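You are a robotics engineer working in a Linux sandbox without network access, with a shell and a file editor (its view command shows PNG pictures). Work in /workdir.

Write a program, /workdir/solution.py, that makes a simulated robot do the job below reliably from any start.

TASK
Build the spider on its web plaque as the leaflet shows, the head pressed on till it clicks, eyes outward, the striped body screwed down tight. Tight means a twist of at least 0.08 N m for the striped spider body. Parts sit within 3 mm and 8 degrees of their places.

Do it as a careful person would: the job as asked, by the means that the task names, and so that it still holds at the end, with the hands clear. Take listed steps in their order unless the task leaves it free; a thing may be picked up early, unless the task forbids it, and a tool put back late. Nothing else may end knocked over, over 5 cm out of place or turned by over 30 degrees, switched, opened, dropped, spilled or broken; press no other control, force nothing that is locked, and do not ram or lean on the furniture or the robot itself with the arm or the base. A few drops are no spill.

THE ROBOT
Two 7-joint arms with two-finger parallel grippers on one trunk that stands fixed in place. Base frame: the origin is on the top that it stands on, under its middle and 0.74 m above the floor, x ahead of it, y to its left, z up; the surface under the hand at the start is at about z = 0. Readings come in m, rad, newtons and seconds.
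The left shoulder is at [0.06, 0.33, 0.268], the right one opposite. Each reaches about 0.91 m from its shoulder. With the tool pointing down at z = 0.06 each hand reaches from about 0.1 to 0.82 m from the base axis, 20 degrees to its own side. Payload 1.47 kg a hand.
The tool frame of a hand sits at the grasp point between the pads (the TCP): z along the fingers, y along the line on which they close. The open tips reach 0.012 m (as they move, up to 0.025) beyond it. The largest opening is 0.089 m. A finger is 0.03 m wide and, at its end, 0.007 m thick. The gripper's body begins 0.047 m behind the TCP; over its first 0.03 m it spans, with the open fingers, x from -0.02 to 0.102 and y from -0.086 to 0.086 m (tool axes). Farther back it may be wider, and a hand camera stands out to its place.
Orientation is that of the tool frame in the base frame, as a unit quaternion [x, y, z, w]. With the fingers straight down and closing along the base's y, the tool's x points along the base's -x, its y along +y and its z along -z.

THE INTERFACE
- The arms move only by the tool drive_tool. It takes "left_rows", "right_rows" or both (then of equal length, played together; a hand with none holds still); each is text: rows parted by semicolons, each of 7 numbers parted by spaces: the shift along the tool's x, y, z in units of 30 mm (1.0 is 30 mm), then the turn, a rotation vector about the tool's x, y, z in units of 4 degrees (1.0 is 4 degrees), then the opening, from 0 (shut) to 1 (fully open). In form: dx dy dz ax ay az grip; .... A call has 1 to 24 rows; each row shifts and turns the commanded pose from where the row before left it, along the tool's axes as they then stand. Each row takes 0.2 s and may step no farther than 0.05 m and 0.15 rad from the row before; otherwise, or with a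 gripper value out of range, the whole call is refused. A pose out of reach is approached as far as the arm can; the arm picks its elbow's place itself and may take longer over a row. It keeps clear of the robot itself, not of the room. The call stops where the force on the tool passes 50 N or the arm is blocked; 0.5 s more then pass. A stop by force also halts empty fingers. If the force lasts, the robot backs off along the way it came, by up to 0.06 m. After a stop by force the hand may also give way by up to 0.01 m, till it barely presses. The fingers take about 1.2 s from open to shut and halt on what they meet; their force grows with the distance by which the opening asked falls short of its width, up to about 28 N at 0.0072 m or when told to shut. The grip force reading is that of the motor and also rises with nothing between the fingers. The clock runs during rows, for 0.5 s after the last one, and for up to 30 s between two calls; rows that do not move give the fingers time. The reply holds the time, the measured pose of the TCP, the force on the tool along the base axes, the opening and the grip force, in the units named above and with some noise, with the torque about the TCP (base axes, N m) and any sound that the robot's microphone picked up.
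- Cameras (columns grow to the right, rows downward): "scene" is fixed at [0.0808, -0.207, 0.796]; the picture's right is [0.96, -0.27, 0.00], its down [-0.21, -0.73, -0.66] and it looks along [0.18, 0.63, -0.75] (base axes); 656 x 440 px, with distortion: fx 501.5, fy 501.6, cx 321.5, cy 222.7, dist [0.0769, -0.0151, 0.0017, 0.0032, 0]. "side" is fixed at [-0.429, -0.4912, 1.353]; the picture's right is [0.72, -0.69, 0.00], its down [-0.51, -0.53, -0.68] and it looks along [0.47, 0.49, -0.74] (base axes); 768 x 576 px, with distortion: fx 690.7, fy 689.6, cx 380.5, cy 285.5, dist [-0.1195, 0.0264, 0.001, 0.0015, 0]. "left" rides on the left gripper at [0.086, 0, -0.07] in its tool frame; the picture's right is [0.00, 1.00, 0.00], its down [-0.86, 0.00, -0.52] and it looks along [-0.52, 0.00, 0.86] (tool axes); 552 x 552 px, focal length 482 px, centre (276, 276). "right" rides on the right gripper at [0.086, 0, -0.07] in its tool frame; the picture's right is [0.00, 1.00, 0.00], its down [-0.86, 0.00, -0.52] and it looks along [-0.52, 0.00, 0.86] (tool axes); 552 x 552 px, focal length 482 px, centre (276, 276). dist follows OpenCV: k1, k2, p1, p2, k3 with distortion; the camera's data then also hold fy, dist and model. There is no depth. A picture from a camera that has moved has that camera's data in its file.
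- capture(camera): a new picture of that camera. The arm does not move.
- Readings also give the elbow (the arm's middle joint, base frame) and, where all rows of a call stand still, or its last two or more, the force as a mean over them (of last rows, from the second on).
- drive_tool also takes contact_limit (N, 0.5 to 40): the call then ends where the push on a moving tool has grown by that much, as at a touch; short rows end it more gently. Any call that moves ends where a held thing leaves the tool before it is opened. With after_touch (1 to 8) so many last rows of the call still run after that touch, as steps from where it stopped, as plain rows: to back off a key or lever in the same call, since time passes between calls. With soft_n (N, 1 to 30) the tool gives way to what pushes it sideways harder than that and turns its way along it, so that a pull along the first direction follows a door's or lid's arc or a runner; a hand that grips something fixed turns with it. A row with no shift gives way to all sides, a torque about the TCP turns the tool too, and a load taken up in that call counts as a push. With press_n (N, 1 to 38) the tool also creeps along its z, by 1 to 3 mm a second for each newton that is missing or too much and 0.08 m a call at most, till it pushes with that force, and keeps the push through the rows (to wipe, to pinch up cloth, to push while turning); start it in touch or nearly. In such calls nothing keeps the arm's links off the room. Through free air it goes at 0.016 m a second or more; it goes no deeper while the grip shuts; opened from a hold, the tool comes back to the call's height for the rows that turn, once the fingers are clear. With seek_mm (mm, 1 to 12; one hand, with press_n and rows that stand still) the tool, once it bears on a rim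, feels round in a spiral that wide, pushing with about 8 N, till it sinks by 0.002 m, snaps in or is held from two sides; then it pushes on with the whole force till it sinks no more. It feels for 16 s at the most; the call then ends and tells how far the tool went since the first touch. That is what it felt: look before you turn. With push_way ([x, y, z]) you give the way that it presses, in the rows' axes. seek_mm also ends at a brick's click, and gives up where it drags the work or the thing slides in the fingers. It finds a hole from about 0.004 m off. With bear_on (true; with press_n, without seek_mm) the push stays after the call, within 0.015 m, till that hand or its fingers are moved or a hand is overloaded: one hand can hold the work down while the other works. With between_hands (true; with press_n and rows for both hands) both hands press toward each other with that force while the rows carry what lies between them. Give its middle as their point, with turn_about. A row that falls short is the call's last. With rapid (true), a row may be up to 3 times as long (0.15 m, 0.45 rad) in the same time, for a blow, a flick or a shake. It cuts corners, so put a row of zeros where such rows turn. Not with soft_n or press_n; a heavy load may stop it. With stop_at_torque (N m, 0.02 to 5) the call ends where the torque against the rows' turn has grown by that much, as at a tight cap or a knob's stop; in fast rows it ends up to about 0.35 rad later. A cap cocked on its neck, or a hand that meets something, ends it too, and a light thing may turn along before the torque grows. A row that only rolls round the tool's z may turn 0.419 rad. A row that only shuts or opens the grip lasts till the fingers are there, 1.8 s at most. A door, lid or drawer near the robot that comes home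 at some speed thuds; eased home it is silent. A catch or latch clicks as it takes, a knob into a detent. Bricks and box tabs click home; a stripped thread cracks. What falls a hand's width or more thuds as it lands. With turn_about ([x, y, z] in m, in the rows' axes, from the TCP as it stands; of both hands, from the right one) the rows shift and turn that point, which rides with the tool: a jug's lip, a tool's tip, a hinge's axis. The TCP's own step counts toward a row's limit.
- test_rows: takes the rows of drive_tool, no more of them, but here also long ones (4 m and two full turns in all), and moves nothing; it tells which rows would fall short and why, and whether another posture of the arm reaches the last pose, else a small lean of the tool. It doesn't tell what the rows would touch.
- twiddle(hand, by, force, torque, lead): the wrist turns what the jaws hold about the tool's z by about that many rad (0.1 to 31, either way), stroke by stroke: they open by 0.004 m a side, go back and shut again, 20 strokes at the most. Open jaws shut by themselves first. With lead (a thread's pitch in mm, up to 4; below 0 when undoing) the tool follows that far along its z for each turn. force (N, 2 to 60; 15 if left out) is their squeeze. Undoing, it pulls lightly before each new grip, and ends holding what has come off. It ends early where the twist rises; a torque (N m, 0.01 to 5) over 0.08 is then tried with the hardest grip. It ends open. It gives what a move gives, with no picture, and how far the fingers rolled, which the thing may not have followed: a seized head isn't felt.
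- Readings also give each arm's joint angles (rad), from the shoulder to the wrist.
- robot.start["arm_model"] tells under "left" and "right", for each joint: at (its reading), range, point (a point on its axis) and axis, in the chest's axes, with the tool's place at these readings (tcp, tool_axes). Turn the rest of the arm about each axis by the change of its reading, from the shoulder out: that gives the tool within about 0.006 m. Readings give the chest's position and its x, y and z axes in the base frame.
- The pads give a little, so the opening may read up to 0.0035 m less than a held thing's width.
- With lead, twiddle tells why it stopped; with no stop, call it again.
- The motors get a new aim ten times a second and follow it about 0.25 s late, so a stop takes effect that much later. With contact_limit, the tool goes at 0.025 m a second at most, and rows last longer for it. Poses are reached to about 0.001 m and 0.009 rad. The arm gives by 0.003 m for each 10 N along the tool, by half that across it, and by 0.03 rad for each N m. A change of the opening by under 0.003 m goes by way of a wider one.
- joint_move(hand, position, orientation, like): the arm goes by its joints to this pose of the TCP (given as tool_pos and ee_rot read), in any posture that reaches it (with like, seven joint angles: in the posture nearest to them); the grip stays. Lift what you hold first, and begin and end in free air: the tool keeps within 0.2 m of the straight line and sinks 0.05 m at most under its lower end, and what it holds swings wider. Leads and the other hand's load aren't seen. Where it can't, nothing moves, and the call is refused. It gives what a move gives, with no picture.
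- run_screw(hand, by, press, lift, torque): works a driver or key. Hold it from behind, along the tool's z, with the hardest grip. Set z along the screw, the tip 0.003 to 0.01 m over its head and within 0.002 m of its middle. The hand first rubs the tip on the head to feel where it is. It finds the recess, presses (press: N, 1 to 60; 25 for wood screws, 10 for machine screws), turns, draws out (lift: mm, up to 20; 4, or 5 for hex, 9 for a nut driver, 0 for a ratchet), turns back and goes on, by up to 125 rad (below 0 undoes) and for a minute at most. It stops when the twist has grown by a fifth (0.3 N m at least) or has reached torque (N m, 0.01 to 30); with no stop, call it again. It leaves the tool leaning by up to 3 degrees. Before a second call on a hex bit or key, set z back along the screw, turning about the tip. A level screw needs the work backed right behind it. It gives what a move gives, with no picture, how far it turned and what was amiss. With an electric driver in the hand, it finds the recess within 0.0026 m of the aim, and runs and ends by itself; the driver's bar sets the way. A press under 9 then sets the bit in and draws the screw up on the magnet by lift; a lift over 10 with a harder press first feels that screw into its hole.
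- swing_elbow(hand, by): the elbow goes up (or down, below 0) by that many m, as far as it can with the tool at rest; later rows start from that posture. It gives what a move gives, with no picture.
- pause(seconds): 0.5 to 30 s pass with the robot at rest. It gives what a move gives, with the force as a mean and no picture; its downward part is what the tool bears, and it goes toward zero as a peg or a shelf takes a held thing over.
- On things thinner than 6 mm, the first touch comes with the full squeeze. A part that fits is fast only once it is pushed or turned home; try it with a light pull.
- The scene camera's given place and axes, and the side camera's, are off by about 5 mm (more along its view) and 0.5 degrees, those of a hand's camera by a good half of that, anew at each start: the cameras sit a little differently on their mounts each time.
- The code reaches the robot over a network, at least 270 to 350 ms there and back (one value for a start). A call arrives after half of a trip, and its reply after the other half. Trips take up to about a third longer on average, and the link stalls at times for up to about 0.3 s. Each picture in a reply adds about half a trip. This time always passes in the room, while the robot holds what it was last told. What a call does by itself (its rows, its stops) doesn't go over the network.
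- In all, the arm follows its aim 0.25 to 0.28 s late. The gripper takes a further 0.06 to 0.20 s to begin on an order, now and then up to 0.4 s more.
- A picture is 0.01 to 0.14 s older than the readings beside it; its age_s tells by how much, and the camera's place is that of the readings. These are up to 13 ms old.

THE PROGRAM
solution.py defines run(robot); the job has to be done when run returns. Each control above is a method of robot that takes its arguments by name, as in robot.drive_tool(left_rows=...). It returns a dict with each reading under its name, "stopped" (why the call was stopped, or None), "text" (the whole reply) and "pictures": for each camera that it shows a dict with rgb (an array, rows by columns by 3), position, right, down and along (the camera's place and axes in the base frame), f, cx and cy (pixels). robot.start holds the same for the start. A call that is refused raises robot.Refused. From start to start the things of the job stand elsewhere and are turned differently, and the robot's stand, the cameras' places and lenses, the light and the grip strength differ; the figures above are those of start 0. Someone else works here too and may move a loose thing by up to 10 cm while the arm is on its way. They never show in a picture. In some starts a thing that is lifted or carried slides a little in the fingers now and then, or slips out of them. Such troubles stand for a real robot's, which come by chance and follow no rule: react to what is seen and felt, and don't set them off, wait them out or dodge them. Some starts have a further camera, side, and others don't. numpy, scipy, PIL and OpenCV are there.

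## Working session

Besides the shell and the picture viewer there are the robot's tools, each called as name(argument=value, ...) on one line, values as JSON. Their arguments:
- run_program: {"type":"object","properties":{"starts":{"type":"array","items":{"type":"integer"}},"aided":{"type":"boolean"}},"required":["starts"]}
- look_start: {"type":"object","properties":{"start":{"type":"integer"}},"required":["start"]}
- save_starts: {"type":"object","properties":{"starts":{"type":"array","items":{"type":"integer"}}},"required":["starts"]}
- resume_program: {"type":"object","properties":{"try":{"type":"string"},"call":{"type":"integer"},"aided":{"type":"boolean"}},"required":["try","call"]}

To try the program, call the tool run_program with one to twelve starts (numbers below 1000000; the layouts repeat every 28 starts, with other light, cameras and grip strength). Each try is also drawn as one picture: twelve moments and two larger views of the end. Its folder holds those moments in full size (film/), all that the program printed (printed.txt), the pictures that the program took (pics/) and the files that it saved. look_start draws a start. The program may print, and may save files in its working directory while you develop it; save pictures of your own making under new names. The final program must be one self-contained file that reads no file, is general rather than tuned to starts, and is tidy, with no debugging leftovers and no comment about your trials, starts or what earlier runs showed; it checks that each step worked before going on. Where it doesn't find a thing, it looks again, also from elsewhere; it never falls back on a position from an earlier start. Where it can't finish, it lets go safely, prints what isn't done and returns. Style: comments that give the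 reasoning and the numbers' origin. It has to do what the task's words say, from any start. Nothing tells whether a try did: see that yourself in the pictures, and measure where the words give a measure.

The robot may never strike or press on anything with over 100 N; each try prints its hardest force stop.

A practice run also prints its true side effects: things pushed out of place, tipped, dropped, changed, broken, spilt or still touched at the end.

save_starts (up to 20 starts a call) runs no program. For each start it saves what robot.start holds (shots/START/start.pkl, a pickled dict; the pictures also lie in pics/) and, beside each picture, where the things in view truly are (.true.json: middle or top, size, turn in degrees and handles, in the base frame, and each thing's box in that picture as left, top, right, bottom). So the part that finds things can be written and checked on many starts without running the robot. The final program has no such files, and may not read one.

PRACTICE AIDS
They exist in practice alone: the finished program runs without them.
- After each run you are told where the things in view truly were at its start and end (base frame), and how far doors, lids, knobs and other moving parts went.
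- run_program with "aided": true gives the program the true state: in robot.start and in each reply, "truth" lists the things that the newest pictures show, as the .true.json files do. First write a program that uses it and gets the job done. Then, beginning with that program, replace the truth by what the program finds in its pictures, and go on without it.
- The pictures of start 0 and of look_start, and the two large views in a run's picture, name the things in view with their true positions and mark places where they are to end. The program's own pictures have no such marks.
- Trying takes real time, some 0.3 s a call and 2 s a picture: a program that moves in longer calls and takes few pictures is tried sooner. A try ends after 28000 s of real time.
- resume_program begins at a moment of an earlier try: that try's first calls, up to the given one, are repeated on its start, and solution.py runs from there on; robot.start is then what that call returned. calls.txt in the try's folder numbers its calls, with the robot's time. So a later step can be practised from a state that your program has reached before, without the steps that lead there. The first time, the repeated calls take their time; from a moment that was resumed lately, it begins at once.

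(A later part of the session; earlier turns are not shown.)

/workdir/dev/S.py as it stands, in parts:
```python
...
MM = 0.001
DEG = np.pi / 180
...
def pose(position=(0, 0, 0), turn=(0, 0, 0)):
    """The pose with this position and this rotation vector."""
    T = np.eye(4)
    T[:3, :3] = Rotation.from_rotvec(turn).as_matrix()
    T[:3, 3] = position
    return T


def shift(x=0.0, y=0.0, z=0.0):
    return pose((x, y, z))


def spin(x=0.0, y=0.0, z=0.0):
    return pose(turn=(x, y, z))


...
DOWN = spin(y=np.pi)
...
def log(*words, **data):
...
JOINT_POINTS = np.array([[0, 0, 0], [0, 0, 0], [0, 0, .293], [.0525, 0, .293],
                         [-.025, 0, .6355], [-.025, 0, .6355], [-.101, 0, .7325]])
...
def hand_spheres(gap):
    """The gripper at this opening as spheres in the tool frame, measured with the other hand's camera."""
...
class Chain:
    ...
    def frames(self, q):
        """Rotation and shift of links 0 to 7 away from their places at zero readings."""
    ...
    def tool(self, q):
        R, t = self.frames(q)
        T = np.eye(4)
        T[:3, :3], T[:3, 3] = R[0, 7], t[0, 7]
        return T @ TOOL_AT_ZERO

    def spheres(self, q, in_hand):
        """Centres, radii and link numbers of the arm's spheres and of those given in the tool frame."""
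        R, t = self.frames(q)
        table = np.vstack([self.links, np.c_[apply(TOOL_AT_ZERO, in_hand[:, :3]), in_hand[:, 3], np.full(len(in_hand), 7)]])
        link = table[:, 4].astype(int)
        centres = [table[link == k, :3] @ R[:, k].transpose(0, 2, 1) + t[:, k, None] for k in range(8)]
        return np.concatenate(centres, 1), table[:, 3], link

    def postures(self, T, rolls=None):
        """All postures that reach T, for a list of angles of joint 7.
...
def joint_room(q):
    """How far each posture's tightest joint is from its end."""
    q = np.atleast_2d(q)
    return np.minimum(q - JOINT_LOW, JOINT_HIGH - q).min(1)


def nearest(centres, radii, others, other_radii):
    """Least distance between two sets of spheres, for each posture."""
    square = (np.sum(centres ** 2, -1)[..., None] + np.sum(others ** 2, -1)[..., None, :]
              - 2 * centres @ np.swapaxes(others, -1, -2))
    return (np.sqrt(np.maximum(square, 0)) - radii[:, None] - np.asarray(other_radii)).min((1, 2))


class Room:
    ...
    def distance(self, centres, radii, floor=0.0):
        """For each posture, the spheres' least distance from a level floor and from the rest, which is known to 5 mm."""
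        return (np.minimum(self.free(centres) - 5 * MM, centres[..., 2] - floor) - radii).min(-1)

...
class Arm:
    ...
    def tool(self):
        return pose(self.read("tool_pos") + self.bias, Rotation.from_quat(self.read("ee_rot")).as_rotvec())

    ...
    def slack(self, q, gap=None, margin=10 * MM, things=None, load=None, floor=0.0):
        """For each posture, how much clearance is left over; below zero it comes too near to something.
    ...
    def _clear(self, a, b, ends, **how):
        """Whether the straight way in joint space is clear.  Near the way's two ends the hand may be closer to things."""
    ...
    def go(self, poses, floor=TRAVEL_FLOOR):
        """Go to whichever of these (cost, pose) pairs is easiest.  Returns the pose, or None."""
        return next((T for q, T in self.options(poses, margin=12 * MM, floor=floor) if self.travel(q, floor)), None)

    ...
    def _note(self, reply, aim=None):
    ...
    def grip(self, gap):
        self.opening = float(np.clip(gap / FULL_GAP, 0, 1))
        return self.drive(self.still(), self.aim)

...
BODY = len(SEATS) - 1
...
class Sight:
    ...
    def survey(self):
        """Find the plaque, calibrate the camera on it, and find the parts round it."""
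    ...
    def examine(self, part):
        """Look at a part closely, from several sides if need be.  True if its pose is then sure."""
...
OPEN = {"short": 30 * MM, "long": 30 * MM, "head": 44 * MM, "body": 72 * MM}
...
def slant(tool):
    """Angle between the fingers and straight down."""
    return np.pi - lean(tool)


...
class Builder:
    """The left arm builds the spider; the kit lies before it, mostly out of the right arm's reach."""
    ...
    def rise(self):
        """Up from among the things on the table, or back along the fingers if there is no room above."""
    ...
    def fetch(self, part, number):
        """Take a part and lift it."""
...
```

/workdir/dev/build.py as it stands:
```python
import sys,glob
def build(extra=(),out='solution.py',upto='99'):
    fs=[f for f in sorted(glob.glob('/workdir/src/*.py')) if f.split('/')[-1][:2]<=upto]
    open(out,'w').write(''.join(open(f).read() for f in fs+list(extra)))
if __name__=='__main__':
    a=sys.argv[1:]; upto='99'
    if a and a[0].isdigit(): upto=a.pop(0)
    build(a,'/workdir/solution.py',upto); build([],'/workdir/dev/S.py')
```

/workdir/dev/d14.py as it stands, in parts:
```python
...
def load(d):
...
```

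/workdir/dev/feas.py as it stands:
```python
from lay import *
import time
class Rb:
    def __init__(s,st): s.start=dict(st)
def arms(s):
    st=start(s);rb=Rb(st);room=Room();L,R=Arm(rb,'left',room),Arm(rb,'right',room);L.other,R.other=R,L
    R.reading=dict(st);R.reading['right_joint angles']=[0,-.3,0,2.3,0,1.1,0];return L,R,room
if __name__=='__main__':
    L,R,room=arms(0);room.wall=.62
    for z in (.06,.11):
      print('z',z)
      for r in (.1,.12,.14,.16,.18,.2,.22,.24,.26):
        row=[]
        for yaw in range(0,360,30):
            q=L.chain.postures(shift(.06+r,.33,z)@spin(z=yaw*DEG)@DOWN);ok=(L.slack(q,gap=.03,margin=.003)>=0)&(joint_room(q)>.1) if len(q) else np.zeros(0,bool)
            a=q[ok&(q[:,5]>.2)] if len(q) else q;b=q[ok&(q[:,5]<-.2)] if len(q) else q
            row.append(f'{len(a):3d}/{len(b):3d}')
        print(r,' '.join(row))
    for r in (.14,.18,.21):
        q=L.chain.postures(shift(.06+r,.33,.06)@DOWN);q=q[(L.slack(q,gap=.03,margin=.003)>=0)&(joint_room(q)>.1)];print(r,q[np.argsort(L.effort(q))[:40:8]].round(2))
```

```bash
cd /workdir && cat > dev/x_jm.py <<'EOF'


def run(robot):
    b = Builder(robot); arm = b.arm; sight = b.sight
    b.idle.go([(0, shift(0.3, -0.33, 0.36) @ DOWN)])
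    arm.grip(OPEN["short"])
    rng = np.random.default_rng(1)
    rec = []
    def attempt(q, tag):
        a = arm.q; T = arm.chain.tool(q)
        try:
            r = robot.joint_move(hand="left", position=T[:3, 3].tolist(), like=q.tolist(), orientation=Rotation.from_matrix(T[:3, :3]).as_quat().tolist())
            arm._note(r); rec.append((tag, a, q, arm.q, r["text"], arm.gap))
        except robot.Refused as e:
            rec.append((tag, a, q, None, str(e), arm.gap))
        pickle.dump(rec, open("jm.pkl", "wb"))
    def wander(n, tag):
        done = 0
        while done < n:
            mode = rng.integers(3)
            if mode == 0:
                q = arm.q + rng.normal(0, 0.45, 7); q[5] = rng.uniform(-0.9, 1.2)
            else:
                a = rng.uniform(-1.2, 1.2); r = rng.uniform(0.09, 0.2) if mode == 1 else rng.uniform(0.15, 0.45)
                T = shift(.06 + r * np.cos(a), .33 + r * np.sin(a), rng.uniform(0.1, 0.2)) @ pose(turn=np.r_[rng.normal(0, .25, 2), 0]) @ spin(z=rng.uniform(-3.14, 3.14)) @ DOWN
                qs = arm.chain.postures(T)
                if not len(qs): continue
                qs = qs[np.argsort(np.linalg.norm(qs - arm.q, axis=1) + rng.normal(0, .5, len(qs)))[:60]]
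                qs = qs[arm.slack(qs, margin=12 * MM, floor=0.05) >= 0]
                if not len(qs): continue
                q = qs[0]
            if slant(arm.chain.tool(q)) > 1.2 or arm.slack(q, margin=12 * MM, floor=0.05)[0] < 0: continue
            if not arm._clear(arm.q, q, [(arm.q, min(arm.slack(arm.q, margin=12 * MM, floor=.05)[0], 0) - MM)], margin=12 * MM, floor=0.05): continue
            attempt(q, tag); done += 1
    sight.survey()
    wander(130, "empty")
    part = max([p for p in sight.loose if p.kind == "body"], key=lambda p: p.share)
    sight.examine(part)
    b.fetch(part, BODY); b.rise()
    wander(130, "held")
EOF
python3 dev/build.py dev/x_jm.py
```

```text
(no output)
```

run_program(starts=[1])

```text
start 1: the program ran to its end; ended at 765 s after 286 calls; force stops 0; side effects: spider belly is still touched; picture: runs/016_start1/film.png
truly, at the start (base frame, m): web plaque middle [0.396, 0.267, 0.02], turned -92.0 degrees; long spider leg middle [0.131, 0.203, 0.021], turned -123.0 degrees; long spider leg middle [0.221, 0.254, 0.021], turned 21.0 degrees; long spider leg middle [0.195, 0.525, 0.021], turned -23.0 degrees; long spider leg middle [0.315, 0.501, 0.023], turned 165.0 degrees; short spider leg middle [0.156, 0.017, 0.019], turned -48.0 degrees; short spider leg middle [0.195, 0.189, 0.019], turned 67.0 degrees; short spider leg middle [0.367, -0.033, 0.019], turned -63.0 degrees; short spider leg middle [0.256, 0.354, 0.019], turned -177.0 degrees; spider head middle [0.158, 0.385, 0.014], turned 40.0 degrees; striped spider body middle [0.413, 0.072, 0.021], turned 84.0 degrees; long leg holder middle [0.373, 0.453, 0.007], turned 57.0 degrees; short leg holder middle [0.29, 0.086, 0.007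], turned -90.0 degrees; flat skeleton foot middle [0.41, -0.12, 0.006], turned -93.0 degrees; shin bone middle [0.33, -0.12, 0.006], turned -76.0 degrees; forearm bone middle [0.245, -0.12, 0.006], turned -77.0 degrees
truly, at the end (base frame, m): web plaque middle [0.396, 0.267, 0.02], turned -92.0 degrees; long spider leg middle [0.131, 0.203, 0.021], turned -123.0 degrees; long spider leg middle [0.221, 0.254, 0.021], turned 21.0 degrees; long spider leg middle [0.195, 0.525, 0.021], turned -23.0 degrees; long spider leg middle [0.315, 0.501, 0.023], turned 165.0 degrees; short spider leg middle [0.156, 0.017, 0.019], turned -48.0 degrees; short spider leg middle [0.195, 0.189, 0.019], turned 67.0 degrees; short spider leg middle [0.367, -0.033, 0.019], turned -63.0 degrees; short spider leg middle [0.256, 0.354, 0.019], turned -177.0 degrees; spider head middle [0.158, 0.385, 0.014], turned 40.0 degrees; striped spider body middle [0.333, 0.104, 0.146], turned -33.0 degrees; short leg holder middle [0.29, 0.086, 0.007], turned -90.0 degrees; shin bone middle [0.33, -0.12, 0.006], turned -76.0 degrees; flat skeleton foot middle [0.41, -0.12, 0.006], turned -93.0 degrees; forearm bone middle [0.245, -0.12, 0.006], turned -77.0 degrees; flat skeleton hand middle [0.33, -0.175, 0.006], turned -96.0 degrees
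```

```bash
cd /workdir && cat > dev/a_jm.py <<'EOF'
from feas import *
rec=pickle.load(open(sys.argv[1],'rb'))
L,R,room=arms(1);room.wall=.592
rows=[]
for tag,a,q,got,text,gap in rec:
    way=np.linspace(a,q,41);Ts=[L.chain.tool(w) for w in way]
    at=np.array([T[:3,3] for T in Ts]);sl=np.array([slant(T) for T in Ts])/DEG
    stray=np.linalg.norm(at-np.linspace(at[0],at[-1],41),axis=1).max();sink=min(at[0,2],at[-1,2])-at[:,2].min()
    c,r,l=L.chain.spheres(way,hand_spheres(gap))
    def of(*k): m=np.isin(l,k);return c[:,m],r[m]
    s1=nearest(*of(4,5,6,7),*of(0,1));s2=nearest(*of(5,6,7),*of(2));s3=nearest(*of(7),*of(3,4))
    rm=room.distance(*of(2,3,4,5,6,7))
    if got is None or (np.abs(got-q).max()>.1) or '-a' in sys.argv:
      print(tag,'REF' if got is None else 'ok ',f'cross {int(a[5]*q[5]<0)} slant {sl[0]:3.0f} {sl.max():3.0f} {sl[-1]:3.0f} stray {stray:.2f} sink {sink:.2f} self {s1.min():.3f} {s1[-1]:.3f} {s2.min():.3f} {s3.min():.3f} room {rm.min():.3f} jr {joint_room(q)[0]:.2f} dq {np.abs(q-a).max():.1f}',q.round(2),'' if got is None else round(np.abs(got-q).max(),2), '' if got is not None or 'no way there' in text else text)
    rows.append((tag=='held',got is not None,a[5]*q[5]<0,sl.max()-max(sl[0],sl[-1]),s1.min(),s1[-1],stray,sink,abs(q[5])))
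rows=np.array(rows,float)
for h in (0,1):
  for c in (0,1):
    m=(rows[:,0]==h)&(rows[:,2]==c);print('held',h,'cross',c,m.sum(),'ok',rows[m,1].sum())
print([r[4] for r in rec if r[3] is not None][0])
EOF
python3 dev/a_jm.py runs/016_start1/jm.pkl | cut -c1-200
```

```text
empty REF cross 1 slant  11  56  25 stray 0.29 sink 0.00 self 0.016 0.016 0.066 0.105 room 0.065 jr 0.14 dq 2.4 [ 2.19 -0.43 -0.15  3.01  2.53 -0.87 -0.4 ]  
empty REF cross 1 slant  21  59   8 stray 0.25 sink 0.00 self 0.016 0.022 0.020 0.107 room 0.084 jr 0.06 dq 2.3 [-0.37 -1.41  0.71  3.09  0.84  1.46 -1.16]  
empty ok  cross 0 slant  13  33  33 stray 0.05 sink 0.00 self 0.035 0.048 0.088 0.057 room 0.016 jr 0.26 dq 1.1 [ 0.05 -1.77 -1.19  2.87  2.15 -1.34  2.56] 0.12 
empty REF cross 0 slant  13  17  17 stray 0.02 sink 0.00 self 0.017 0.017 0.079 0.096 room 0.031 jr 0.26 dq 1.1 [ 0.75 -0.68 -0.23  2.89  2.6  -0.96  1.6 ]  
empty ok  cross 0 slant   5  12  12 stray 0.06 sink 0.00 self 0.077 0.077 0.108 0.051 room 0.016 jr 0.26 dq 1.0 [ 1.95 -0.95 -0.78  2.74  2.35 -1.39  2.28] 0.11 
empty REF cross 0 slant  30  30  30 stray 0.01 sink 0.00 self 0.015 0.015 0.063 0.035 room 0.092 jr 0.20 dq 1.5 [ 1.83  0.99 -2.01  2.65 -2.72 -1.46  0.24]  
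empty ok  cross 0 slant  30  30  26 stray 0.04 sink 0.00 self 0.071 0.082 0.080 0.035 room 0.075 jr 0.19 dq 1.2 [ 2.75  0.57 -2.49  2.97 -1.89 -0.67  2.48] 0.11 
empty REF cross 0 slant  24  31  22 stray 0.06 sink 0.00 self 0.012 0.012 0.028 0.062 room 0.032 jr 0.15 dq 1.6 [ 0.51 -0.44 -0.23  2.8  -2.9  -1.03  1.4 ]  
empty ok  cross 0 slant   6  25  23 stray 0.08 sink 0.00 self 0.053 0.207 0.027 0.086 room 0.026 jr 0.07 dq 2.4 [-2.16 -0.67  2.23  1.8  -2.99 -1.06 -2.08] 0.13 
empty ok  cross 1 slant   3  47  20 stray 0.23 sink 0.00 self 0.206 0.206 0.162 0.096 room 0.079 jr 0.33 dq 2.4 [-1.76 -0.24  2.73  2.11 -0.15  1.08 -1.68] 0.12 
empty ok  cross 0 slant  46  46   3 stray 0.09 sink 0.00 self 0.045 0.045 0.099 0.075 room 0.067 jr 0.06 dq 1.7 [ 2.52  0.54 -2.99  2.62 -2.99 -1.04  0.48] 0.25 
empty ok  cross 0 slant  20  26  26 stray 0.02 sink 0.01 self 0.034 0.128 0.075 0.051 room 0.128 jr 0.47 dq 0.8 [ 2.51  0.63 -2.51  2.66 -2.58 -0.61  0.11] 0.1 
empty ok  cross 0 slant   7  21  21 stray 0.07 sink 0.00 self 0.060 0.060 0.123 0.042 room 0.032 jr 0.39 dq 3.8 [ 2.43  0.54 -2.32  2.68 -2.51 -1.26  1.88] 0.1 
empty REF cross 0 slant  23  23   9 stray 0.01 sink 0.00 self 0.017 0.021 0.062 0.057 room 0.017 jr 0.34 dq 1.4 [ 1.68  0.86 -2.52  2.75 -2.55 -1.32 -0.52]  
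held REF cross 1 slant  17  46  19 stray 0.21 sink 0.00 self 0.040 0.040 0.053 0.127 room 0.076 jr 0.28 dq 2.5 [ 0.95 -0.44  0.21  2.88  2.74 -0.61  0.16]  
held REF cross 1 slant  46  46  15 stray 0.09 sink 0.00 self 0.016 0.016 0.046 0.145 room 0.037 jr 0.11 dq 1.8 [-0.87 -1.41  0.01  3.05 -0.21  1.38 -2.68]  
held REF cross 1 slant  19  53  17 stray 0.23 sink 0.00 self 0.027 0.027 0.094 0.119 room 0.026 jr 0.23 dq 2.6 [ 0.68 -0.75 -0.32  2.89  2.82 -0.71 -0.12]  
held REF cross 1 slant  19  51  23 stray 0.26 sink 0.00 self 0.048 0.048 0.015 0.105 room 0.045 jr 0.16 dq 3.1 [-0.94 -0.65  1.14  2.65 -2.9  -0.86  1.36]  
held REF cross 0 slant  40  40   7 stray 0.03 sink 0.00 self 0.036 0.036 0.021 0.160 room 0.127 jr 0.06 dq 1.2 [-0.74 -1.58  0.57  3.09  0.65  1.53  0.12]  
held REF cross 1 slant  27  51  32 stray 0.24 sink 0.01 self 0.036 0.036 0.074 0.141 room 0.061 jr 0.21 dq 2.8 [ 0.38 -0.69 -0.42  2.95 -2.85 -0.43 -2.68]  
held REF cross 0 slant  31  31  20 stray 0.08 sink 0.00 self 0.034 0.034 0.020 0.173 room 0.023 jr 0.06 dq 2.0 [ 0.51 -1.76  0.71  3.1   0.65  1.44 -0.68]  
held REF cross 1 slant   9  70   6 stray 0.30 sink 0.00 self 0.038 0.132 0.035 0.113 room 0.040 jr 0.34 dq 2.2 [ 1.11 -0.38 -1.    2.52  2.71 -0.77  1.68]  
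held REF cross 0 slant   7  14  14 stray 0.00 sink 0.00 self 0.049 0.068 0.044 0.174 room 0.059 jr 0.14 dq 3.3 [-0.72 -1.29  0.53  3.02  0.29  1.29  1.84]  
held REF cross 0 slant   3  40  40 stray 0.09 sink 0.00 self 0.159 0.159 0.120 0.142 room 0.082 jr 0.73 dq 3.4 [-2.08 -1.29  1.47  2.22  0.73  1.92  1.64]  
held REF cross 0 slant   3  28  28 stray 0.06 sink 0.00 self 0.208 0.208 0.124 0.186 room 0.110 jr 1.08 dq 0.7 [-1.29  0.22  1.97  1.9  -0.17  0.84 -1.85]  
held REF cross 1 slant   3  37   8 stray 0.17 sink 0.01 self 0.059 0.059 0.036 0.117 room 0.033 jr 0.30 dq 2.3 [-1.98  0.53  2.46  2.74  2.76 -0.73 -2.12]  
held ok  cross 1 slant   3  65  65 stray 0.05 sink 0.00 self 0.209 0.209 0.122 0.150 room 0.110 jr 0.76 dq 1.2 [-0.87 -0.1   1.28  2.34  0.16 -0.3  -2.29] 0.12 
held REF cross 1 slant  65  65   8 stray 0.05 sink 0.00 self 0.209 0.216 0.122 0.151 room 0.141 jr 0.85 dq 2.3 [-0.51 -0.24  1.13  2.31  0.35  1.08  0.12]  
held REF cross 0 slant  65  67   5 stray 0.20 sink 0.00 self 0.037 0.037 0.029 0.098 room 0.133 jr 0.09 dq 3.0 [ 0.03 -0.57  0.42  2.72 -2.96 -0.94 -1.04]  
held REF cross 0 slant  52  52  27 stray 0.14 sink 0.07 self 0.162 0.162 0.103 0.175 room 0.068 jr 0.70 dq 1.6 [-1.01  0.53  2.09  2.46 -0.19  1.38  0.88]  
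held REF cross 0 slant  47  58  18 stray 0.16 sink 0.00 self 0.036 0.036 0.038 0.103 room 0.024 jr 0.25 dq 2.6 [-1.21 -0.58 -0.08  2.82 -2.8  -0.88 -1.56]  
held ok  cross 0 slant  53  53  32 stray 0.03 sink 0.00 self 0.183 0.183 0.178 0.143 room 0.019 jr 0.62 dq 3.0 [ 2.43 -1.2  -1.36  2.3  -0.8   1.91 -1.4 ] 1.88 
held REF cross 0 slant  45  45   4 stray 0.06 sink 0.00 self 0.036 0.036 0.022 0.176 room 0.107 jr 0.11 dq 1.5 [ 0.1  -1.36  0.78  3.04  0.75  1.36  1.52]  
held REF cross 0 slant  24  28  28 stray 0.02 sink 0.00 self 0.014 0.014 0.012 0.166 room 0.047 jr 0.26 dq 4.0 [ 0.78 -0.84  0.25  2.9  -0.04  1.51 -2.56]  
held REF cross 0 slant  18  18  16 stray 0.03 sink 0.00 self 0.013 0.013 0.025 0.158 room 0.086 jr 0.23 dq 2.7 [-0.09 -1.36 -0.37  2.93 -0.15  1.74  0.28]  
held REF cross 0 slant  30  30   6 stray 0.09 sink 0.00 self 0.019 0.019 0.020 0.157 room 0.049 jr 0.14 dq 2.2 [-1.65 -1.58  0.88  3.02  0.84  1.75  1.92]  
held REF cross 1 slant  48  55  12 stray 0.11 sink 0.00 self 0.014 0.014 0.023 0.164 room 0.091 jr 0.26 dq 3.1 [ 0.3  -1.29  0.65  2.9   0.41  1.49  2.52]  
held REF cross 0 slant  48  48   7 stray 0.12 sink 0.01 self 0.029 0.029 0.025 0.110 room 0.061 jr 0.28 dq 3.2 [-1.52  0.62  2.74  2.82  2.78 -0.81 -2.4 ]  
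held REF cross 1 slant  18  59  17 stray 0.27 sink 0.00 self 0.018 0.018 0.026 0.109 room 0.115 jr 0.09 dq 3.3 [ 0.44 -0.74  0.5   2.79 -2.96 -0.82 -0.68]  
held REF cross 1 slant  53  77  13 stray 0.32 sink 0.00 self 0.021 0.021 0.095 0.093 room 0.015 jr 0.43 dq 1.6 [-0.09 -0.71 -0.39  2.73  2.63 -0.99  0.68]  
held REF cross 1 slant  53  66  21 stray 0.20 sink 0.00 self 0.023 0.023 0.060 0.105 room 0.103 jr 0.21 dq 1.8 [ 0.18 -0.44  0.31  2.85  2.84 -0.86 -0.36]  
held REF cross 1 slant  53  67   7 stray 0.17 sink 0.00 self 0.169 0.216 0.111 0.080 room 0.141 jr 0.35 dq 1.5 [-0.27  0.41  0.94  1.91  2.7  -1.12  2.32]  
held REF cross 1 slant  53  71  12 stray 0.20 sink 0.00 self 0.063 0.063 0.080 0.097 room 0.116 jr 0.08 dq 1.8 [ 0.4  -0.48  0.15  2.67  2.97 -0.94  2.52]  
held REF cross 1 slant  15  56  13 stray 0.21 sink 0.00 self 0.028 0.028 0.024 0.116 room 0.022 jr 0.24 dq 2.0 [-0.68 -0.54  0.22  2.92 -2.64 -0.74  0.56]  
held REF cross 1 slant  65  69  30 stray 0.14 sink 0.00 self 0.067 0.067 0.041 0.144 room 0.039 jr 0.35 dq 1.6 [-0.13 -0.63  0.74  2.81 -2.38 -0.39 -1.6 ]  
held 0 cross 0 119 ok 115.0
held 0 cross 1 11 ok 9.0
held 1 cross 0 106 ok 93.0
held 1 cross 1 24 ok 8.0
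time: 34.5
left_tool_pos: [0.1204, -0.2235, 0.4531]
left_ee_rot: [0.856, 0.019, 0.159, 0.492]
left_force: [0.3, 1.1, 0.0]
left_ft_torque: [0.0, -0.04, 0.02]
left_finger_gap: 0.0298
left_finger_force: 0.0
left_joint angles: [0.353, -0.623, 1.03, 2.204, 0.869, 0.257, 0.92]
left_elbow: [-0.0939, 0.3405, 0.5231]
right_tool_pos: [0.2998, -0.3297, 0.36]
right_ee_rot: [0.0, 1.0, 0.0, 0.0]
right_force: [-0.3, 0.2, -0.3]
right_ft_torque: [0.03, -0.02, -0.02]
right_finger_gap: 0.0886
right_finger_force: 0.1
right_joint angles: [0.773, -0.925, -0.41, 2.295, -0.33, 1.721, -2.676]
right_elbow: [-0.0727, -0.4889, 0.48]
chest position: [0.0001, 0.0002, 0.2681]
chest axes: [[1.0, 0.0, 0.0], [0.0, 1.0, 0.0], [0.0, 0.0, 1.0]]
```

```bash
cd /workdir && cat > dev/a_jm2.py <<'EOF'
from feas import *
rec=pickle.load(open(sys.argv[1],'rb'))
L,R,room=arms(1);room.wall=.592
out=[]
for tag,a,q,got,text,gap in rec:
    way=np.linspace(a,q,41);Ts=[L.chain.tool(w) for w in way]
    at=np.array([T[:3,3] for T in Ts]);sl=np.array([slant(T) for T in Ts])/DEG
    d=at[-1]-at[0];t=np.clip((at-at[0])@d/(d@d),0,1)
    stray=np.linalg.norm(at-at[0]-t[:,None]*d,axis=1).max();sink=min(at[0,2],at[-1,2])-at[:,2].min()
    c,r,l=L.chain.spheres(way,hand_spheres(gap))
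    def of(*k): m=np.isin(l,k);return c[:,m],r[m]
    s1=nearest(*of(4,5,6,7),*of(0,1));s2=nearest(*of(5,6,7),*of(2))
    tcp=nearest(at[:,None],np.zeros(1),*of(0,1,2))
    g=np.array([T[2,:3] for T in Ts]);ang=lambda u,v:np.degrees(np.arccos(np.clip(u@v,-1,1)))
    dev=np.minimum(ang(g,g[0]),ang(g,g[-1])).max()
    out.append((tag,got is not None,stray,sink,min(s1.min(),s2.min()),s1.min(),s2.min(),tcp.min(),ang(g,g[0]).max(),ang(g[-1],g[0]),dev,at[0],at[-1],a,q))
for tag in ('empty','held'):
  o=[x for x in out if x[0]==tag and x[2]<.2 and x[3]<.05]
  print(tag);
  for x in sorted(o,key=lambda x:x[4])[:22 if tag=='empty' else 45]: print('  ','ok ' if x[1] else 'REF',np.array(x[2:8]),np.array(x[8:11]).round())
print('others refused')
for x in out:
  if x[0]=='held' and not x[1] and x[4]>.045: print(np.array(x[2:8]),np.array(x[8:11]).round(),x[11],x[12],x[13].round(2),x[14].round(2))
print('accepted with large tilt change')
for x in sorted([x for x in out if x[0]=='held' and x[1]],key=lambda x:-(x[8]-x[9]))[:14]: print(np.array(x[2:8]),np.array(x[8:11]).round(),x[11],x[12])
EOF
python3 dev/a_jm2.py runs/016_start1/jm.pkl | cut -c1-230
```

```text
empty
   ok  [0.023 0.013 0.012 0.012 0.09  0.131] [37. 37. 22.]
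   REF [0.062 0.    0.012 0.012 0.028 0.066] [22. 22. 15.]
   ok  [0.151 0.    0.012 0.02  0.012 0.116] [27. 27. 24.]
   ok  [0.01  0.    0.014 0.014 0.09  0.069] [34. 34. 17.]
   ok  [0.05  0.    0.014 0.026 0.014 0.141] [16.  7.  8.]
   ok  [0.073 0.    0.015 0.027 0.015 0.142] [39. 24. 33.]
   REF [0.009 0.    0.015 0.015 0.063 0.048] [49. 49. 26.]
   ok  [0.072 0.    0.015 0.021 0.015 0.115] [21. 21. 10.]
   REF [0.015 0.    0.017 0.017 0.079 0.111] [29. 29. 16.]
   REF [0.013 0.    0.017 0.017 0.062 0.102] [19. 15. 10.]
   ok  [0.013 0.004 0.018 0.018 0.088 0.087] [41. 41. 20.]
   ok  [0.036 0.004 0.018 0.029 0.018 0.076] [34. 34. 18.]
   ok  [0.05  0.019 0.018 0.018 0.11  0.064] [29. 29. 20.]
   ok  [0.04  0.019 0.019 0.019 0.11  0.064] [43. 43. 21.]
   ok  [0.015 0.    0.019 0.019 0.085 0.116] [19. 19. 13.]
   ok  [0.052 0.    0.019 0.051 0.019 0.111] [11.  7.  5.]
   ok  [0.003 0.    0.02  0.02  0.092 0.124] [7. 7. 6.]
   ok  [0.022 0.    0.021 0.021 0.087 0.062] [21. 21. 10.]
   ok  [0.009 0.    0.021 0.056 0.021 0.151] [21. 21. 11.]
   ok  [0.004 0.    0.022 0.022 0.086 0.063] [23. 23. 11.]
   ok  [0.048 0.031 0.022 0.022 0.022 0.055] [39. 28. 21.]
   ok  [0.015 0.    0.023 0.039 0.023 0.077] [49. 49. 29.]
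held
   ok  [0.131 0.    0.012 0.032 0.012 0.094] [73. 73. 36.]
   ok  [0.007 0.    0.012 0.024 0.012 0.098] [23. 23. 12.]
   REF [0.012 0.004 0.012 0.014 0.012 0.068] [53. 53. 33.]
   ok  [0.026 0.    0.012 0.024 0.012 0.098] [9. 9. 5.]
   REF [0.028 0.    0.013 0.013 0.025 0.054] [32. 32. 23.]
   REF [0.111 0.    0.014 0.014 0.023 0.125] [78. 60. 55.]
   ok  [0.001 0.    0.016 0.027 0.016 0.094] [28. 28. 17.]
   REF [0.085 0.    0.016 0.016 0.046 0.131] [56. 56. 31.]
   REF [0.059 0.    0.019 0.019 0.02  0.108] [29. 25. 19.]
   ok  [0.042 0.    0.02  0.039 0.02  0.111] [29. 29. 19.]
   REF [0.082 0.    0.02  0.034 0.02  0.143] [14. 13.  7.]
   ok  [0.007 0.002 0.02  0.02  0.053 0.093] [12.  4. 12.]
   ok  [0.02  0.    0.021 0.021 0.034 0.093] [21. 21. 11.]
   REF [0.029 0.    0.021 0.036 0.021 0.097] [44. 44. 24.]
   ok  [0.012 0.    0.022 0.04  0.022 0.11 ] [17. 17. 10.]
   REF [0.036 0.    0.022 0.036 0.022 0.148] [49. 49. 31.]
   ok  [0.023 0.    0.022 0.034 0.022 0.101] [49. 49. 24.]
   ok  [0.022 0.    0.023 0.031 0.023 0.114] [12. 12. 10.]
   REF [0.174 0.    0.024 0.028 0.024 0.116] [60. 19. 43.]
   REF [0.046 0.006 0.025 0.029 0.025 0.118] [52. 52. 41.]
   ok  [0.013 0.    0.025 0.042 0.025 0.12 ] [33. 25. 31.]
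   ok  [0.019 0.    0.025 0.043 0.025 0.128] [50. 50. 30.]
   ok  [0.065 0.    0.025 0.032 0.025 0.115] [15.  4. 15.]
   REF [0.187 0.    0.027 0.027 0.094 0.129] [69. 33. 37.]
   ok  [0.021 0.    0.027 0.027 0.027 0.087] [26. 26. 18.]
   ok  [0.014 0.    0.028 0.06  0.028 0.115] [3. 3. 2.]
   ok  [0.002 0.    0.028 0.036 0.028 0.095] [26. 26. 14.]
   ok  [0.035 0.    0.029 0.047 0.029 0.123] [16. 16.  9.]
   ok  [0.006 0.    0.029 0.029 0.03  0.087] [29. 29. 15.]
   ok  [0.108 0.    0.03  0.048 0.03  0.123] [17. 17. 12.]
   ok  [0.025 0.    0.032 0.046 0.032 0.13 ] [22. 22. 11.]
   ok  [0.104 0.    0.032 0.034 0.032 0.099] [50. 50. 27.]
   ok  [0.026 0.    0.033 0.033 0.033 0.099] [22. 22. 11.]
   ok  [0.033 0.    0.033 0.033 0.038 0.069] [23. 16. 16.]
   ok  [0.023 0.    0.033 0.04  0.033 0.093] [19. 19.  9.]
   ok  [0.032 0.    0.034 0.034 0.039 0.069] [18. 18. 12.]
   ok  [0.106 0.    0.034 0.072 0.034 0.115] [66. 66. 34.]
   ok  [0.055 0.    0.034 0.034 0.037 0.109] [24. 24. 12.]
   ok  [0.027 0.008 0.035 0.038 0.035 0.14 ] [17. 14. 15.]
   ok  [0.031 0.    0.035 0.037 0.035 0.109] [14. 14.  7.]
   REF [0.157 0.014 0.036 0.059 0.036 0.146] [40. 10. 37.]
   REF [0.137 0.    0.036 0.036 0.038 0.114] [39. 39. 36.]
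   ok  [0.024 0.    0.038 0.038 0.073 0.11 ] [22. 22. 19.]
   ok  [0.053 0.    0.04  0.04  0.044 0.115] [20. 20. 11.]
   REF [0.198 0.    0.04  0.04  0.053 0.114] [33.  3. 30.]
others refused
[0.079 0.003 0.12  0.159 0.12  0.186] [43. 43. 32.] [ 0.32  -0.01   0.133] [0.31  0.419 0.128] [-0.68 -0.44  1.56  2.31  0.5   0.91 -1.73] [-2.08 -1.29  1.47  2.22  0.73  1.92  1.64]
[0.036 0.    0.124 0.208 0.124 0.327] [27. 27. 14.] [ 0.32  -0.01   0.133] [0.519 0.005 0.368] [-0.68 -0.44  1.56  2.31  0.5   0.91 -1.73] [-1.29  0.22  1.97  1.9  -0.17  0.84 -1.85]
[0.054 0.    0.122 0.209 0.122 0.287] [69. 63. 44.] [0.622 0.106 0.354] [0.355 0.072 0.167] [-0.9  -0.11  1.28  2.34  0.04 -0.29 -2.17] [-0.51 -0.24  1.13  2.31  0.35  1.08  0.12]
[0.135 0.065 0.103 0.162 0.103 0.18 ] [78. 73. 54.] [0.473 0.473 0.286] [0.169 0.088 0.168] [-1.33 -0.72  1.18  2.36 -0.29  0.85  2.44] [-1.01  0.53  2.09  2.46 -0.19  1.38  0.88]
[0.173 0.    0.111 0.169 0.111 0.289] [75. 49. 59.] [ 0.342 -0.114  0.323] [0.395 0.187 0.167] [-0.2  -0.77  1.23  2.38  1.19  0.3   1.43] [-0.27  0.41  0.94  1.91  2.7  -1.12  2.32]
[0.201 0.    0.063 0.063 0.08  0.124] [84. 60. 63.] [ 0.342 -0.114  0.323] [0.226 0.287 0.176] [-0.2  -0.77  1.23  2.38  1.19  0.3   1.43] [ 0.4  -0.48  0.15  2.67  2.97 -0.94  2.52]
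accepted with large tilt change
[0.034 0.    0.178 0.183 0.178 0.22 ] [48. 23. 26.] [0.642 0.125 0.502] [0.264 0.156 0.143]
[0.029 0.001 0.071 0.085 0.071 0.142] [43. 30. 40.] [0.343 0.418 0.242] [0.21  0.446 0.155]
[0.065 0.    0.025 0.032 0.025 0.115] [15.  4. 15.] [0.204 0.256 0.172] [ 0.32  -0.01   0.133]
[0.12  0.    0.046 0.046 0.07  0.109] [18.  9. 18.] [0.269 0.04  0.146] [0.207 0.383 0.12 ]
[0.046 0.006 0.041 0.048 0.041 0.121] [12.  3. 12.] [0.446 0.451 0.146] [0.184 0.444 0.166]
[0.007 0.002 0.02  0.02  0.053 0.093] [12.  4. 12.] [0.133 0.485 0.176] [0.139 0.447 0.169]
[0.013 0.    0.025 0.042 0.025 0.12 ] [33. 25. 31.] [0.254 0.29  0.175] [0.216 0.271 0.184]
[0.033 0.    0.033 0.033 0.038 0.069] [23. 16. 16.] [0.167 0.283 0.196] [0.469 0.421 0.167]
[0.009 0.    0.067 0.077 0.067 0.162] [17. 12. 17.] [0.271 0.269 0.195] [0.255 0.408 0.115]
[0.043 0.    0.064 0.077 0.064 0.255] [46. 42. 31.] [0.377 0.122 0.229] [0.361 0.356 0.13 ]
[0.027 0.008 0.035 0.038 0.035 0.14 ] [17. 14. 15.] [0.246 0.398 0.164] [0.446 0.451 0.145]
[0.2   0.    0.06  0.06  0.061 0.147] [59. 57. 36.] [ 0.342 -0.114  0.323] [0.194 0.472 0.199]
[0.044 0.    0.057 0.064 0.057 0.147] [35. 33. 26.] [0.287 0.295 0.172] [0.229 0.427 0.138]
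[0.124 0.    0.112 0.139 0.112 0.211] [17. 17.  8.] [0.29  0.447 0.179] [ 0.218 -0.054  0.183]
```

```bash
cd /workdir && cat > dev/a_jm3.py <<'EOF'
from feas import *
import re
from scipy.spatial.transform import Slerp
rec=pickle.load(open('runs/016_start1/jm.pkl','rb'))
L,R,room=arms(1);room.wall=.592
seen=set()
for line in open('runs/015_start1/log.txt'):
    if 'refused' in line and int(line.split()[0])>105:
        v=[np.array(x.split(),float) for x in re.findall(r'\[([^\]]*)\]',line)]
        key=tuple(np.r_[v[0],v[1]].round(1))
        if key not in seen: seen.add(key);rec.append(('h015',v[0],v[1],None,'',.028))
out=[]
for tag,a,q,got,text,gap in rec:
    if tag=='empty':continue
    if got is not None: q=got
    way=np.linspace(a,q,41);Ts=np.array([L.chain.tool(w) for w in way])
    at=Ts[:,:3,3];sl=np.array([slant(T) for T in Ts])/DEG
    d=at[-1]-at[0];t=np.clip((at-at[0])@d/(d@d),0,1)
    stray=np.linalg.norm(at-at[0]-t[:,None]*d,axis=1).max();sink=min(at[0,2],at[-1,2])-at[:,2].min()
    c,r,l=L.chain.spheres(way,hand_spheres(gap))
    def of(*k): m=np.isin(l,k);return c[:,m],r[m]
    s1=nearest(*of(4,5,6,7),*of(0,1));s2=nearest(*of(5,6,7),*of(2))
    g=Ts[:,2,:3];ang=lambda u,v:np.degrees(np.arccos(np.clip(np.sum(u*v,-1),-1,1)))
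    Rs=Rotation.from_matrix(Ts[:,:3,:3]);S=Slerp([0,1],Rs[[0,-1]])(np.linspace(0,1,41))
    devR=np.degrees((Rs*S.inv()).magnitude()).max();devg=ang(g,S.as_matrix()[:,2,:]).max()
    exc=(ang(g,g[0])+ang(g,g[-1])).max()-ang(g[0],g[-1])
    out.append((tag,got is not None,a[5]*q[5]<0,stray,sink,min(s1.min(),s2.min()),ang(g,g[0]).max(),ang(g[-1],g[0]),devR,devg,exc,sl[0],sl.max(),sl[-1],at[0],at[-1],a,q))
for x in out:
    if x[2] and x[3]<.2 or (not x[1] and x[5]>.03 and x[3]<.2): print(x[0],'ok ' if x[1] else 'REF',int(x[2]),np.array(x[3:6]),np.array(x[6:14]).round(),x[14].round(2),x[15].round(2),x[16][4:].round(1),x[17][4:].round(1))
EOF
python3 dev/a_jm3.py | cut -c1-230
```

```text
held REF 1 [0.198 0.    0.04 ] [33.  3. 32. 32. 60. 17. 46. 19.] [0.18 0.22 0.11] [0.21 0.22 0.11] [ 0.3  1.2 -0.9] [ 2.7 -0.6  0.2]
held ok  1 [0.042 0.003 0.069] [62. 62.  5.  5.  1. 17. 46. 46.] [0.18 0.22 0.11] [0.51 0.34 0.17] [ 0.3  1.2 -0.9] [-0.4 -0.4 -1.3]
held REF 1 [0.085 0.    0.016] [56. 56. 13. 13.  6. 46. 46. 15.] [0.51 0.34 0.17] [0.13 0.49 0.19] [-0.4 -0.4 -1.3] [-0.2  1.4 -2.7]
held ok  1 [0.035 0.005 0.088] [50. 50.  2.  2.  3. 46. 46.  9.] [0.51 0.34 0.17] [0.24 0.41 0.14] [-0.4 -0.4 -1.3] [-0.3  1.2 -0.5]
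held REF 1 [0.187 0.    0.027] [69. 33. 50. 50. 73. 19. 53. 17.] [0.38 0.41 0.11] [0.23 0.29 0.14] [0.2 1.1 2.4] [ 2.8 -0.7 -0.1]
held REF 0 [0.002 0.001 0.044] [14. 12. 10. 10. 19.  7. 14. 14.] [0.18 0.44 0.17] [0.23 0.42 0.17] [ 0.3  1.4 -1.5] [0.3 1.3 1.8]
held REF 0 [0.079 0.003 0.12 ] [ 43.  43. 180.  37.  27.   3.  40.  40.] [ 0.32 -0.01  0.13] [0.31 0.42 0.13] [ 0.5  0.9 -1.7] [0.7 1.9 1.6]
held REF 0 [0.036 0.    0.124] [27. 27.  7.  6.  1.  3. 28. 28.] [ 0.32 -0.01  0.13] [0.52 0.   0.37] [ 0.5  0.9 -1.7] [-0.2  0.8 -1.9]
held REF 1 [0.157 0.014 0.036] [40. 10. 35. 35. 67.  3. 37.  8.] [ 0.32 -0.01  0.13] [0.24 0.26 0.12] [ 0.5  0.9 -1.7] [ 2.8 -0.7 -2.1]
held ok  1 [0.046 0.    0.122] [63. 63.  5.  5.  2.  3. 65. 65.] [ 0.32 -0.01  0.13] [0.62 0.11 0.35] [ 0.5  0.9 -1.7] [ 0.  -0.3 -2.2]
held REF 1 [0.054 0.    0.122] [69. 63. 23. 21. 32. 65. 65.  8.] [0.62 0.11 0.35] [0.36 0.07 0.17] [ 0.  -0.3 -2.2] [0.4 1.1 0.1]
held ok  1 [0.127 0.    0.016] [73. 73. 21. 21.  0. 65. 65. 12.] [0.62 0.11 0.35] [0.2  0.31 0.14] [ 0.  -0.3 -2.2] [ 0.6  1.7 -1.7]
held REF 0 [0.135 0.065 0.103] [78. 73. 19. 15. 37. 52. 52. 27.] [0.47 0.47 0.29] [0.17 0.09 0.17] [-0.3  0.8  2.4] [-0.2  1.4  0.9]
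held ok  1 [0.077 0.028 0.064] [76. 76.  7.  5.  2. 29. 47. 47.] [0.23 0.3  0.19] [0.38 0.12 0.23] [ 0.1  1.5 -1.5] [-0.2 -0.  -1.9]
held REF 0 [0.137 0.    0.036] [39. 39. 29. 29. 34. 47. 58. 18.] [0.38 0.12 0.23] [0.18 0.44 0.16] [-0.2 -0.  -1.9] [-2.8 -0.9 -1.6]
held ok  1 [0.043 0.    0.064] [47. 43. 13. 12. 24. 47. 47. 15.] [0.38 0.12 0.23] [0.36 0.36 0.13] [-0.2 -0.  -1.9] [-0.   1.1 -0.1]
held ok  1 [0.061 0.    0.084] [25. 25.  6.  6.  4. 30. 49. 48.] [0.44 0.34 0.18] [0.49 0.03 0.13] [ 0.4  0.8 -0.3] [-0.4 -0.1 -0.6]
held REF 1 [0.111 0.    0.014] [ 78.  60. 176.  71.  55.  48.  55.  12.] [0.49 0.03 0.13] [0.18 0.2  0.18] [-0.4 -0.1 -0.6] [0.4 1.5 2.5]
held ok  1 [0.093 0.    0.088] [64. 64. 23. 20.  5. 48. 48. 18.] [0.49 0.03 0.13] [0.41 0.3  0.17] [-0.4 -0.1 -0.6] [ 0.3  1.2 -1.9]
held REF 1 [0.173 0.    0.111] [ 75.  49. 179.  81.  76.  53.  67.   7.] [ 0.34 -0.11  0.32] [0.4  0.19 0.17] [1.2 0.3 1.4] [ 2.7 -1.1  2.3]
held REF 1 [0.174 0.    0.024] [60. 19. 51. 48. 84. 15. 56. 13.] [0.27 0.43 0.13] [0.22 0.31 0.11] [-0.6  1.   0. ] [-2.6 -0.7  0.6]
held REF 1 [0.138 0.    0.041] [123.  74. 179. 112. 125.  65.  69.  30.] [0.39 0.47 0.31] [0.28 0.14 0.12] [-0.7  0.1  0. ] [-2.4 -0.4 -1.6]
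h015 REF 1 [0.102 0.    0.152] [35. 35. 18. 17. 16. 32. 40. 15.] [0.46 0.2  0.1 ] [ 0.28 -0.03  0.15] [-1.8 -0.3  0.6] [-0.3  1.  -1.1]
h015 REF 1 [0.028 0.    0.152] [14. 14.  6.  5.  4. 32. 42. 40.] [0.46 0.2  0.1 ] [0.51 0.07 0.12] [-1.8 -0.3  0.6] [-1.   0.4 -0.1]
h015 REF 1 [0.04  0.    0.162] [54. 54. 18. 17.  7. 41. 41. 15.] [ 0.44 -0.01  0.17] [ 0.29 -0.03  0.08] [-1.3 -0.3  0.6] [-0.   1.  -0.4]
h015 REF 1 [0.029 0.    0.162] [54. 54. 17. 16. 15. 41. 41. 15.] [ 0.44 -0.01  0.17] [ 0.28 -0.02  0.08] [-1.3 -0.3  0.6] [-0.   0.7 -1.3]
h015 REF 1 [0.035 0.    0.162] [54. 54. 14. 13. 12. 41. 41. 15.] [ 0.44 -0.01  0.17] [ 0.28 -0.03  0.08] [-1.3 -0.3  0.6] [-0.4  0.8 -1. ]
h015 REF 1 [0.031 0.    0.162] [54. 54. 15. 14. 13. 41. 41. 15.] [ 0.44 -0.01  0.17] [ 0.28 -0.03  0.08] [-1.3 -0.3  0.6] [-0.3  0.7 -1.2]
h015 REF 1 [0.035 0.    0.162] [54. 54. 17. 16. 11. 41. 41. 15.] [ 0.44 -0.01  0.17] [ 0.29 -0.03  0.08] [-1.3 -0.3  0.6] [-0.2  0.9 -0.8]
h015 REF 1 [0.041 0.    0.162] [54. 54. 18. 17.  7. 41. 41. 15.] [ 0.44 -0.01  0.17] [ 0.29 -0.03  0.08] [-1.3 -0.3  0.6] [-0.1  1.  -0.4]
h015 REF 1 [0.029 0.    0.162] [55. 55. 16. 15. 15. 41. 41. 15.] [ 0.44 -0.01  0.17] [ 0.28 -0.03  0.08] [-1.3 -0.3  0.6] [-0.1  0.7 -1.3]
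h015 REF 1 [0.03  0.    0.183] [10. 10.  7.  7.  7. 42. 47. 40.] [ 0.43 -0.03  0.19] [ 0.49 -0.05  0.18] [-1.9 -0.3  1.2] [-0.9  0.3  0.6]
h015 REF 1 [0.053 0.    0.17 ] [55. 55. 23. 22. 22. 42. 45. 15.] [ 0.43 -0.03  0.19] [ 0.28 -0.03  0.08] [-1.9 -0.3  1.2] [-0.3  0.7 -1.2]
h015 REF 1 [0.06  0.    0.183] [55. 55. 26. 24. 19. 42. 47. 15.] [ 0.43 -0.03  0.19] [ 0.29 -0.03  0.08] [-1.9 -0.3  1.2] [-0.2  0.9 -0.8]
h015 REF 1 [0.024 0.    0.183] [20. 20.  7.  7.  4. 42. 47. 41.] [ 0.43 -0.03  0.19] [ 0.48 -0.07  0.18] [-1.9 -0.3  1.2] [-1.   0.3  0.4]
h015 REF 1 [0.053 0.    0.169] [55. 55. 24. 22. 24. 42. 46. 15.] [ 0.43 -0.03  0.19] [ 0.28 -0.03  0.08] [-1.9 -0.3  1.2] [-0.1  0.7 -1.3]
h015 REF 1 [0.031 0.    0.183] [11. 11.  7.  7.  6. 42. 47. 40.] [ 0.43 -0.03  0.19] [ 0.49 -0.05  0.18] [-1.9 -0.3  1.2] [-1.   0.3  0.6]
```

```bash
cd /workdir && cat >> dev/a_jm3.py <<'EOF'
def sv(q):
    ch=L.chain;R,t=ch.frames(q);now=ch.tool(q)
    axes = np.array([R[0, i][:, 1 if i % 2 else 2] for i in range(7)]) * ch.signs[:, None]
    points = np.einsum("nij,nj->ni", R[0, :7], JOINT_POINTS) + t[0, :7]
    J = np.c_[np.cross(axes, now[:3, 3] - points), 0.3 * axes].T
    return np.linalg.svd(J)[1][-1]
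print('=====')
o=[(min(sv(w) for w in np.linspace(x[16],x[17],30)),sv(x[17]),x) for x in out if x[3]<.2]
for s,e,x in sorted(o,key=lambda v:v[0])[:45]: print(x[0],'ok ' if x[1] else 'REF',round(s,3),round(e,3),np.array(x[3:6]),np.array(x[6:14]).round())
EOF
python3 dev/a_jm3.py | sed -n '/=====/,$p'| cut -c1-230
```

```text
=====
held REF 0.002 0.063 [0.138 0.    0.041] [123.  74. 179. 112. 125.  65.  69.  30.]
h015 REF 0.003 0.072 [0.053 0.    0.169] [55. 55. 24. 22. 24. 42. 46. 15.]
h015 REF 0.003 0.109 [0.053 0.    0.17 ] [55. 55. 23. 22. 22. 42. 45. 15.]
h015 REF 0.004 0.068 [0.028 0.    0.152] [14. 14.  6.  5.  4. 32. 42. 40.]
h015 REF 0.004 0.113 [0.102 0.    0.152] [35. 35. 18. 17. 16. 32. 40. 15.]
h015 REF 0.004 0.063 [0.03  0.    0.183] [10. 10.  7.  7.  7. 42. 47. 40.]
h015 REF 0.004 0.063 [0.031 0.    0.183] [11. 11.  7.  7.  6. 42. 47. 40.]
h015 REF 0.004 0.062 [0.024 0.    0.183] [20. 20.  7.  7.  4. 42. 47. 41.]
h015 REF 0.004 0.124 [0.06  0.    0.183] [55. 55. 26. 24. 19. 42. 47. 15.]
h015 REF 0.008 0.127 [0.035 0.    0.162] [54. 54. 14. 13. 12. 41. 41. 15.]
held REF 0.009 0.098 [0.173 0.    0.111] [ 75.  49. 179.  81.  76.  53.  67.   7.]
h015 REF 0.009 0.107 [0.031 0.    0.162] [54. 54. 15. 14. 13. 41. 41. 15.]
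h015 REF 0.009 0.128 [0.041 0.    0.162] [54. 54. 18. 17.  7. 41. 41. 15.]
h015 REF 0.009 0.123 [0.035 0.    0.162] [54. 54. 17. 16. 11. 41. 41. 15.]
h015 REF 0.009 0.126 [0.04  0.    0.162] [54. 54. 18. 17.  7. 41. 41. 15.]
h015 REF 0.009 0.073 [0.029 0.    0.162] [55. 55. 16. 15. 15. 41. 41. 15.]
h015 REF 0.009 0.071 [0.029 0.    0.162] [54. 54. 17. 16. 15. 41. 41. 15.]
held REF 0.015 0.083 [0.157 0.014 0.036] [40. 10. 35. 35. 67.  3. 37.  8.]
held REF 0.016 0.096 [0.135 0.065 0.103] [78. 73. 19. 15. 37. 52. 52. 27.]
held REF 0.016 0.092 [0.174 0.    0.024] [60. 19. 51. 48. 84. 15. 56. 13.]
held REF 0.019 0.096 [0.187 0.    0.027] [69. 33. 50. 50. 73. 19. 53. 17.]
held ok  0.02 0.02 [0.046 0.    0.122] [63. 63.  5.  5.  2.  3. 65. 65.]
held REF 0.02 0.069 [0.054 0.    0.122] [69. 63. 23. 21. 32. 65. 65.  8.]
held ok  0.02 0.1 [0.127 0.    0.016] [73. 73. 21. 21.  0. 65. 65. 12.]
held REF 0.021 0.073 [0.198 0.    0.04 ] [33.  3. 32. 32. 60. 17. 46. 19.]
held REF 0.025 0.105 [0.137 0.    0.036] [39. 39. 29. 29. 34. 47. 58. 18.]
held REF 0.025 0.101 [0.046 0.006 0.025] [52. 52. 27. 26. 31. 48. 48.  7.]
held ok  0.026 0.117 [0.035 0.005 0.088] [50. 50.  2.  2.  3. 46. 46.  9.]
held ok  0.026 0.03 [0.042 0.003 0.069] [62. 62.  5.  5.  1. 17. 46. 46.]
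held REF 0.028 0.094 [0.085 0.    0.016] [56. 56. 13. 13.  6. 46. 46. 15.]
held REF 0.031 0.056 [0.036 0.    0.124] [27. 27.  7.  6.  1.  3. 28. 28.]
held ok  0.049 0.049 [0.026 0.007 0.035] [ 17.  14. 178.  20.  17.   9.  13.   5.]
held ok  0.049 0.111 [0.047 0.006 0.044] [12.  3. 13. 13. 23.  5. 14.  7.]
held ok  0.053 0.059 [0.022 0.    0.137] [41. 41.  5.  5.  4. 30. 30. 13.]
held ok  0.053 0.118 [0.086 0.    0.054] [41. 41. 13. 12.  1. 27. 27. 15.]
held ok  0.053 0.053 [0.053 0.    0.086] [42. 42.  6.  6.  4. 40. 40. 27.]
held ok  0.059 0.064 [0.056 0.    0.198] [55. 55.  5.  4.  4. 13. 53. 53.]
held ok  0.06 0.061 [0.108 0.    0.039] [32. 32. 12. 11.  8. 18. 48. 48.]
held ok  0.061 0.125 [0.115 0.    0.053] [43. 43. 14. 11.  0. 48. 48. 10.]
held ok  0.064 0.104 [0.018 0.    0.203] [ 9.  8.  5.  4.  2. 53. 53. 46.]
held ok  0.07 0.07 [0.028 0.    0.127] [20. 20. 12. 12. 12. 10. 30. 30.]
held ok  0.072 0.072 [0.025 0.    0.058] [52. 52.  0.  0.  0. 15. 65. 65.]
held ok  0.072 0.103 [0.098 0.    0.066] [43. 43.  6.  6.  7. 65. 65. 24.]
held ok  0.073 0.073 [0.065 0.001 0.025] [15.  4. 19. 18. 31.  7. 22.  3.]
held REF 0.073 0.152 [0.079 0.003 0.12 ] [ 43.  43. 180.  37.  27.   3.  40.  40.]
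```

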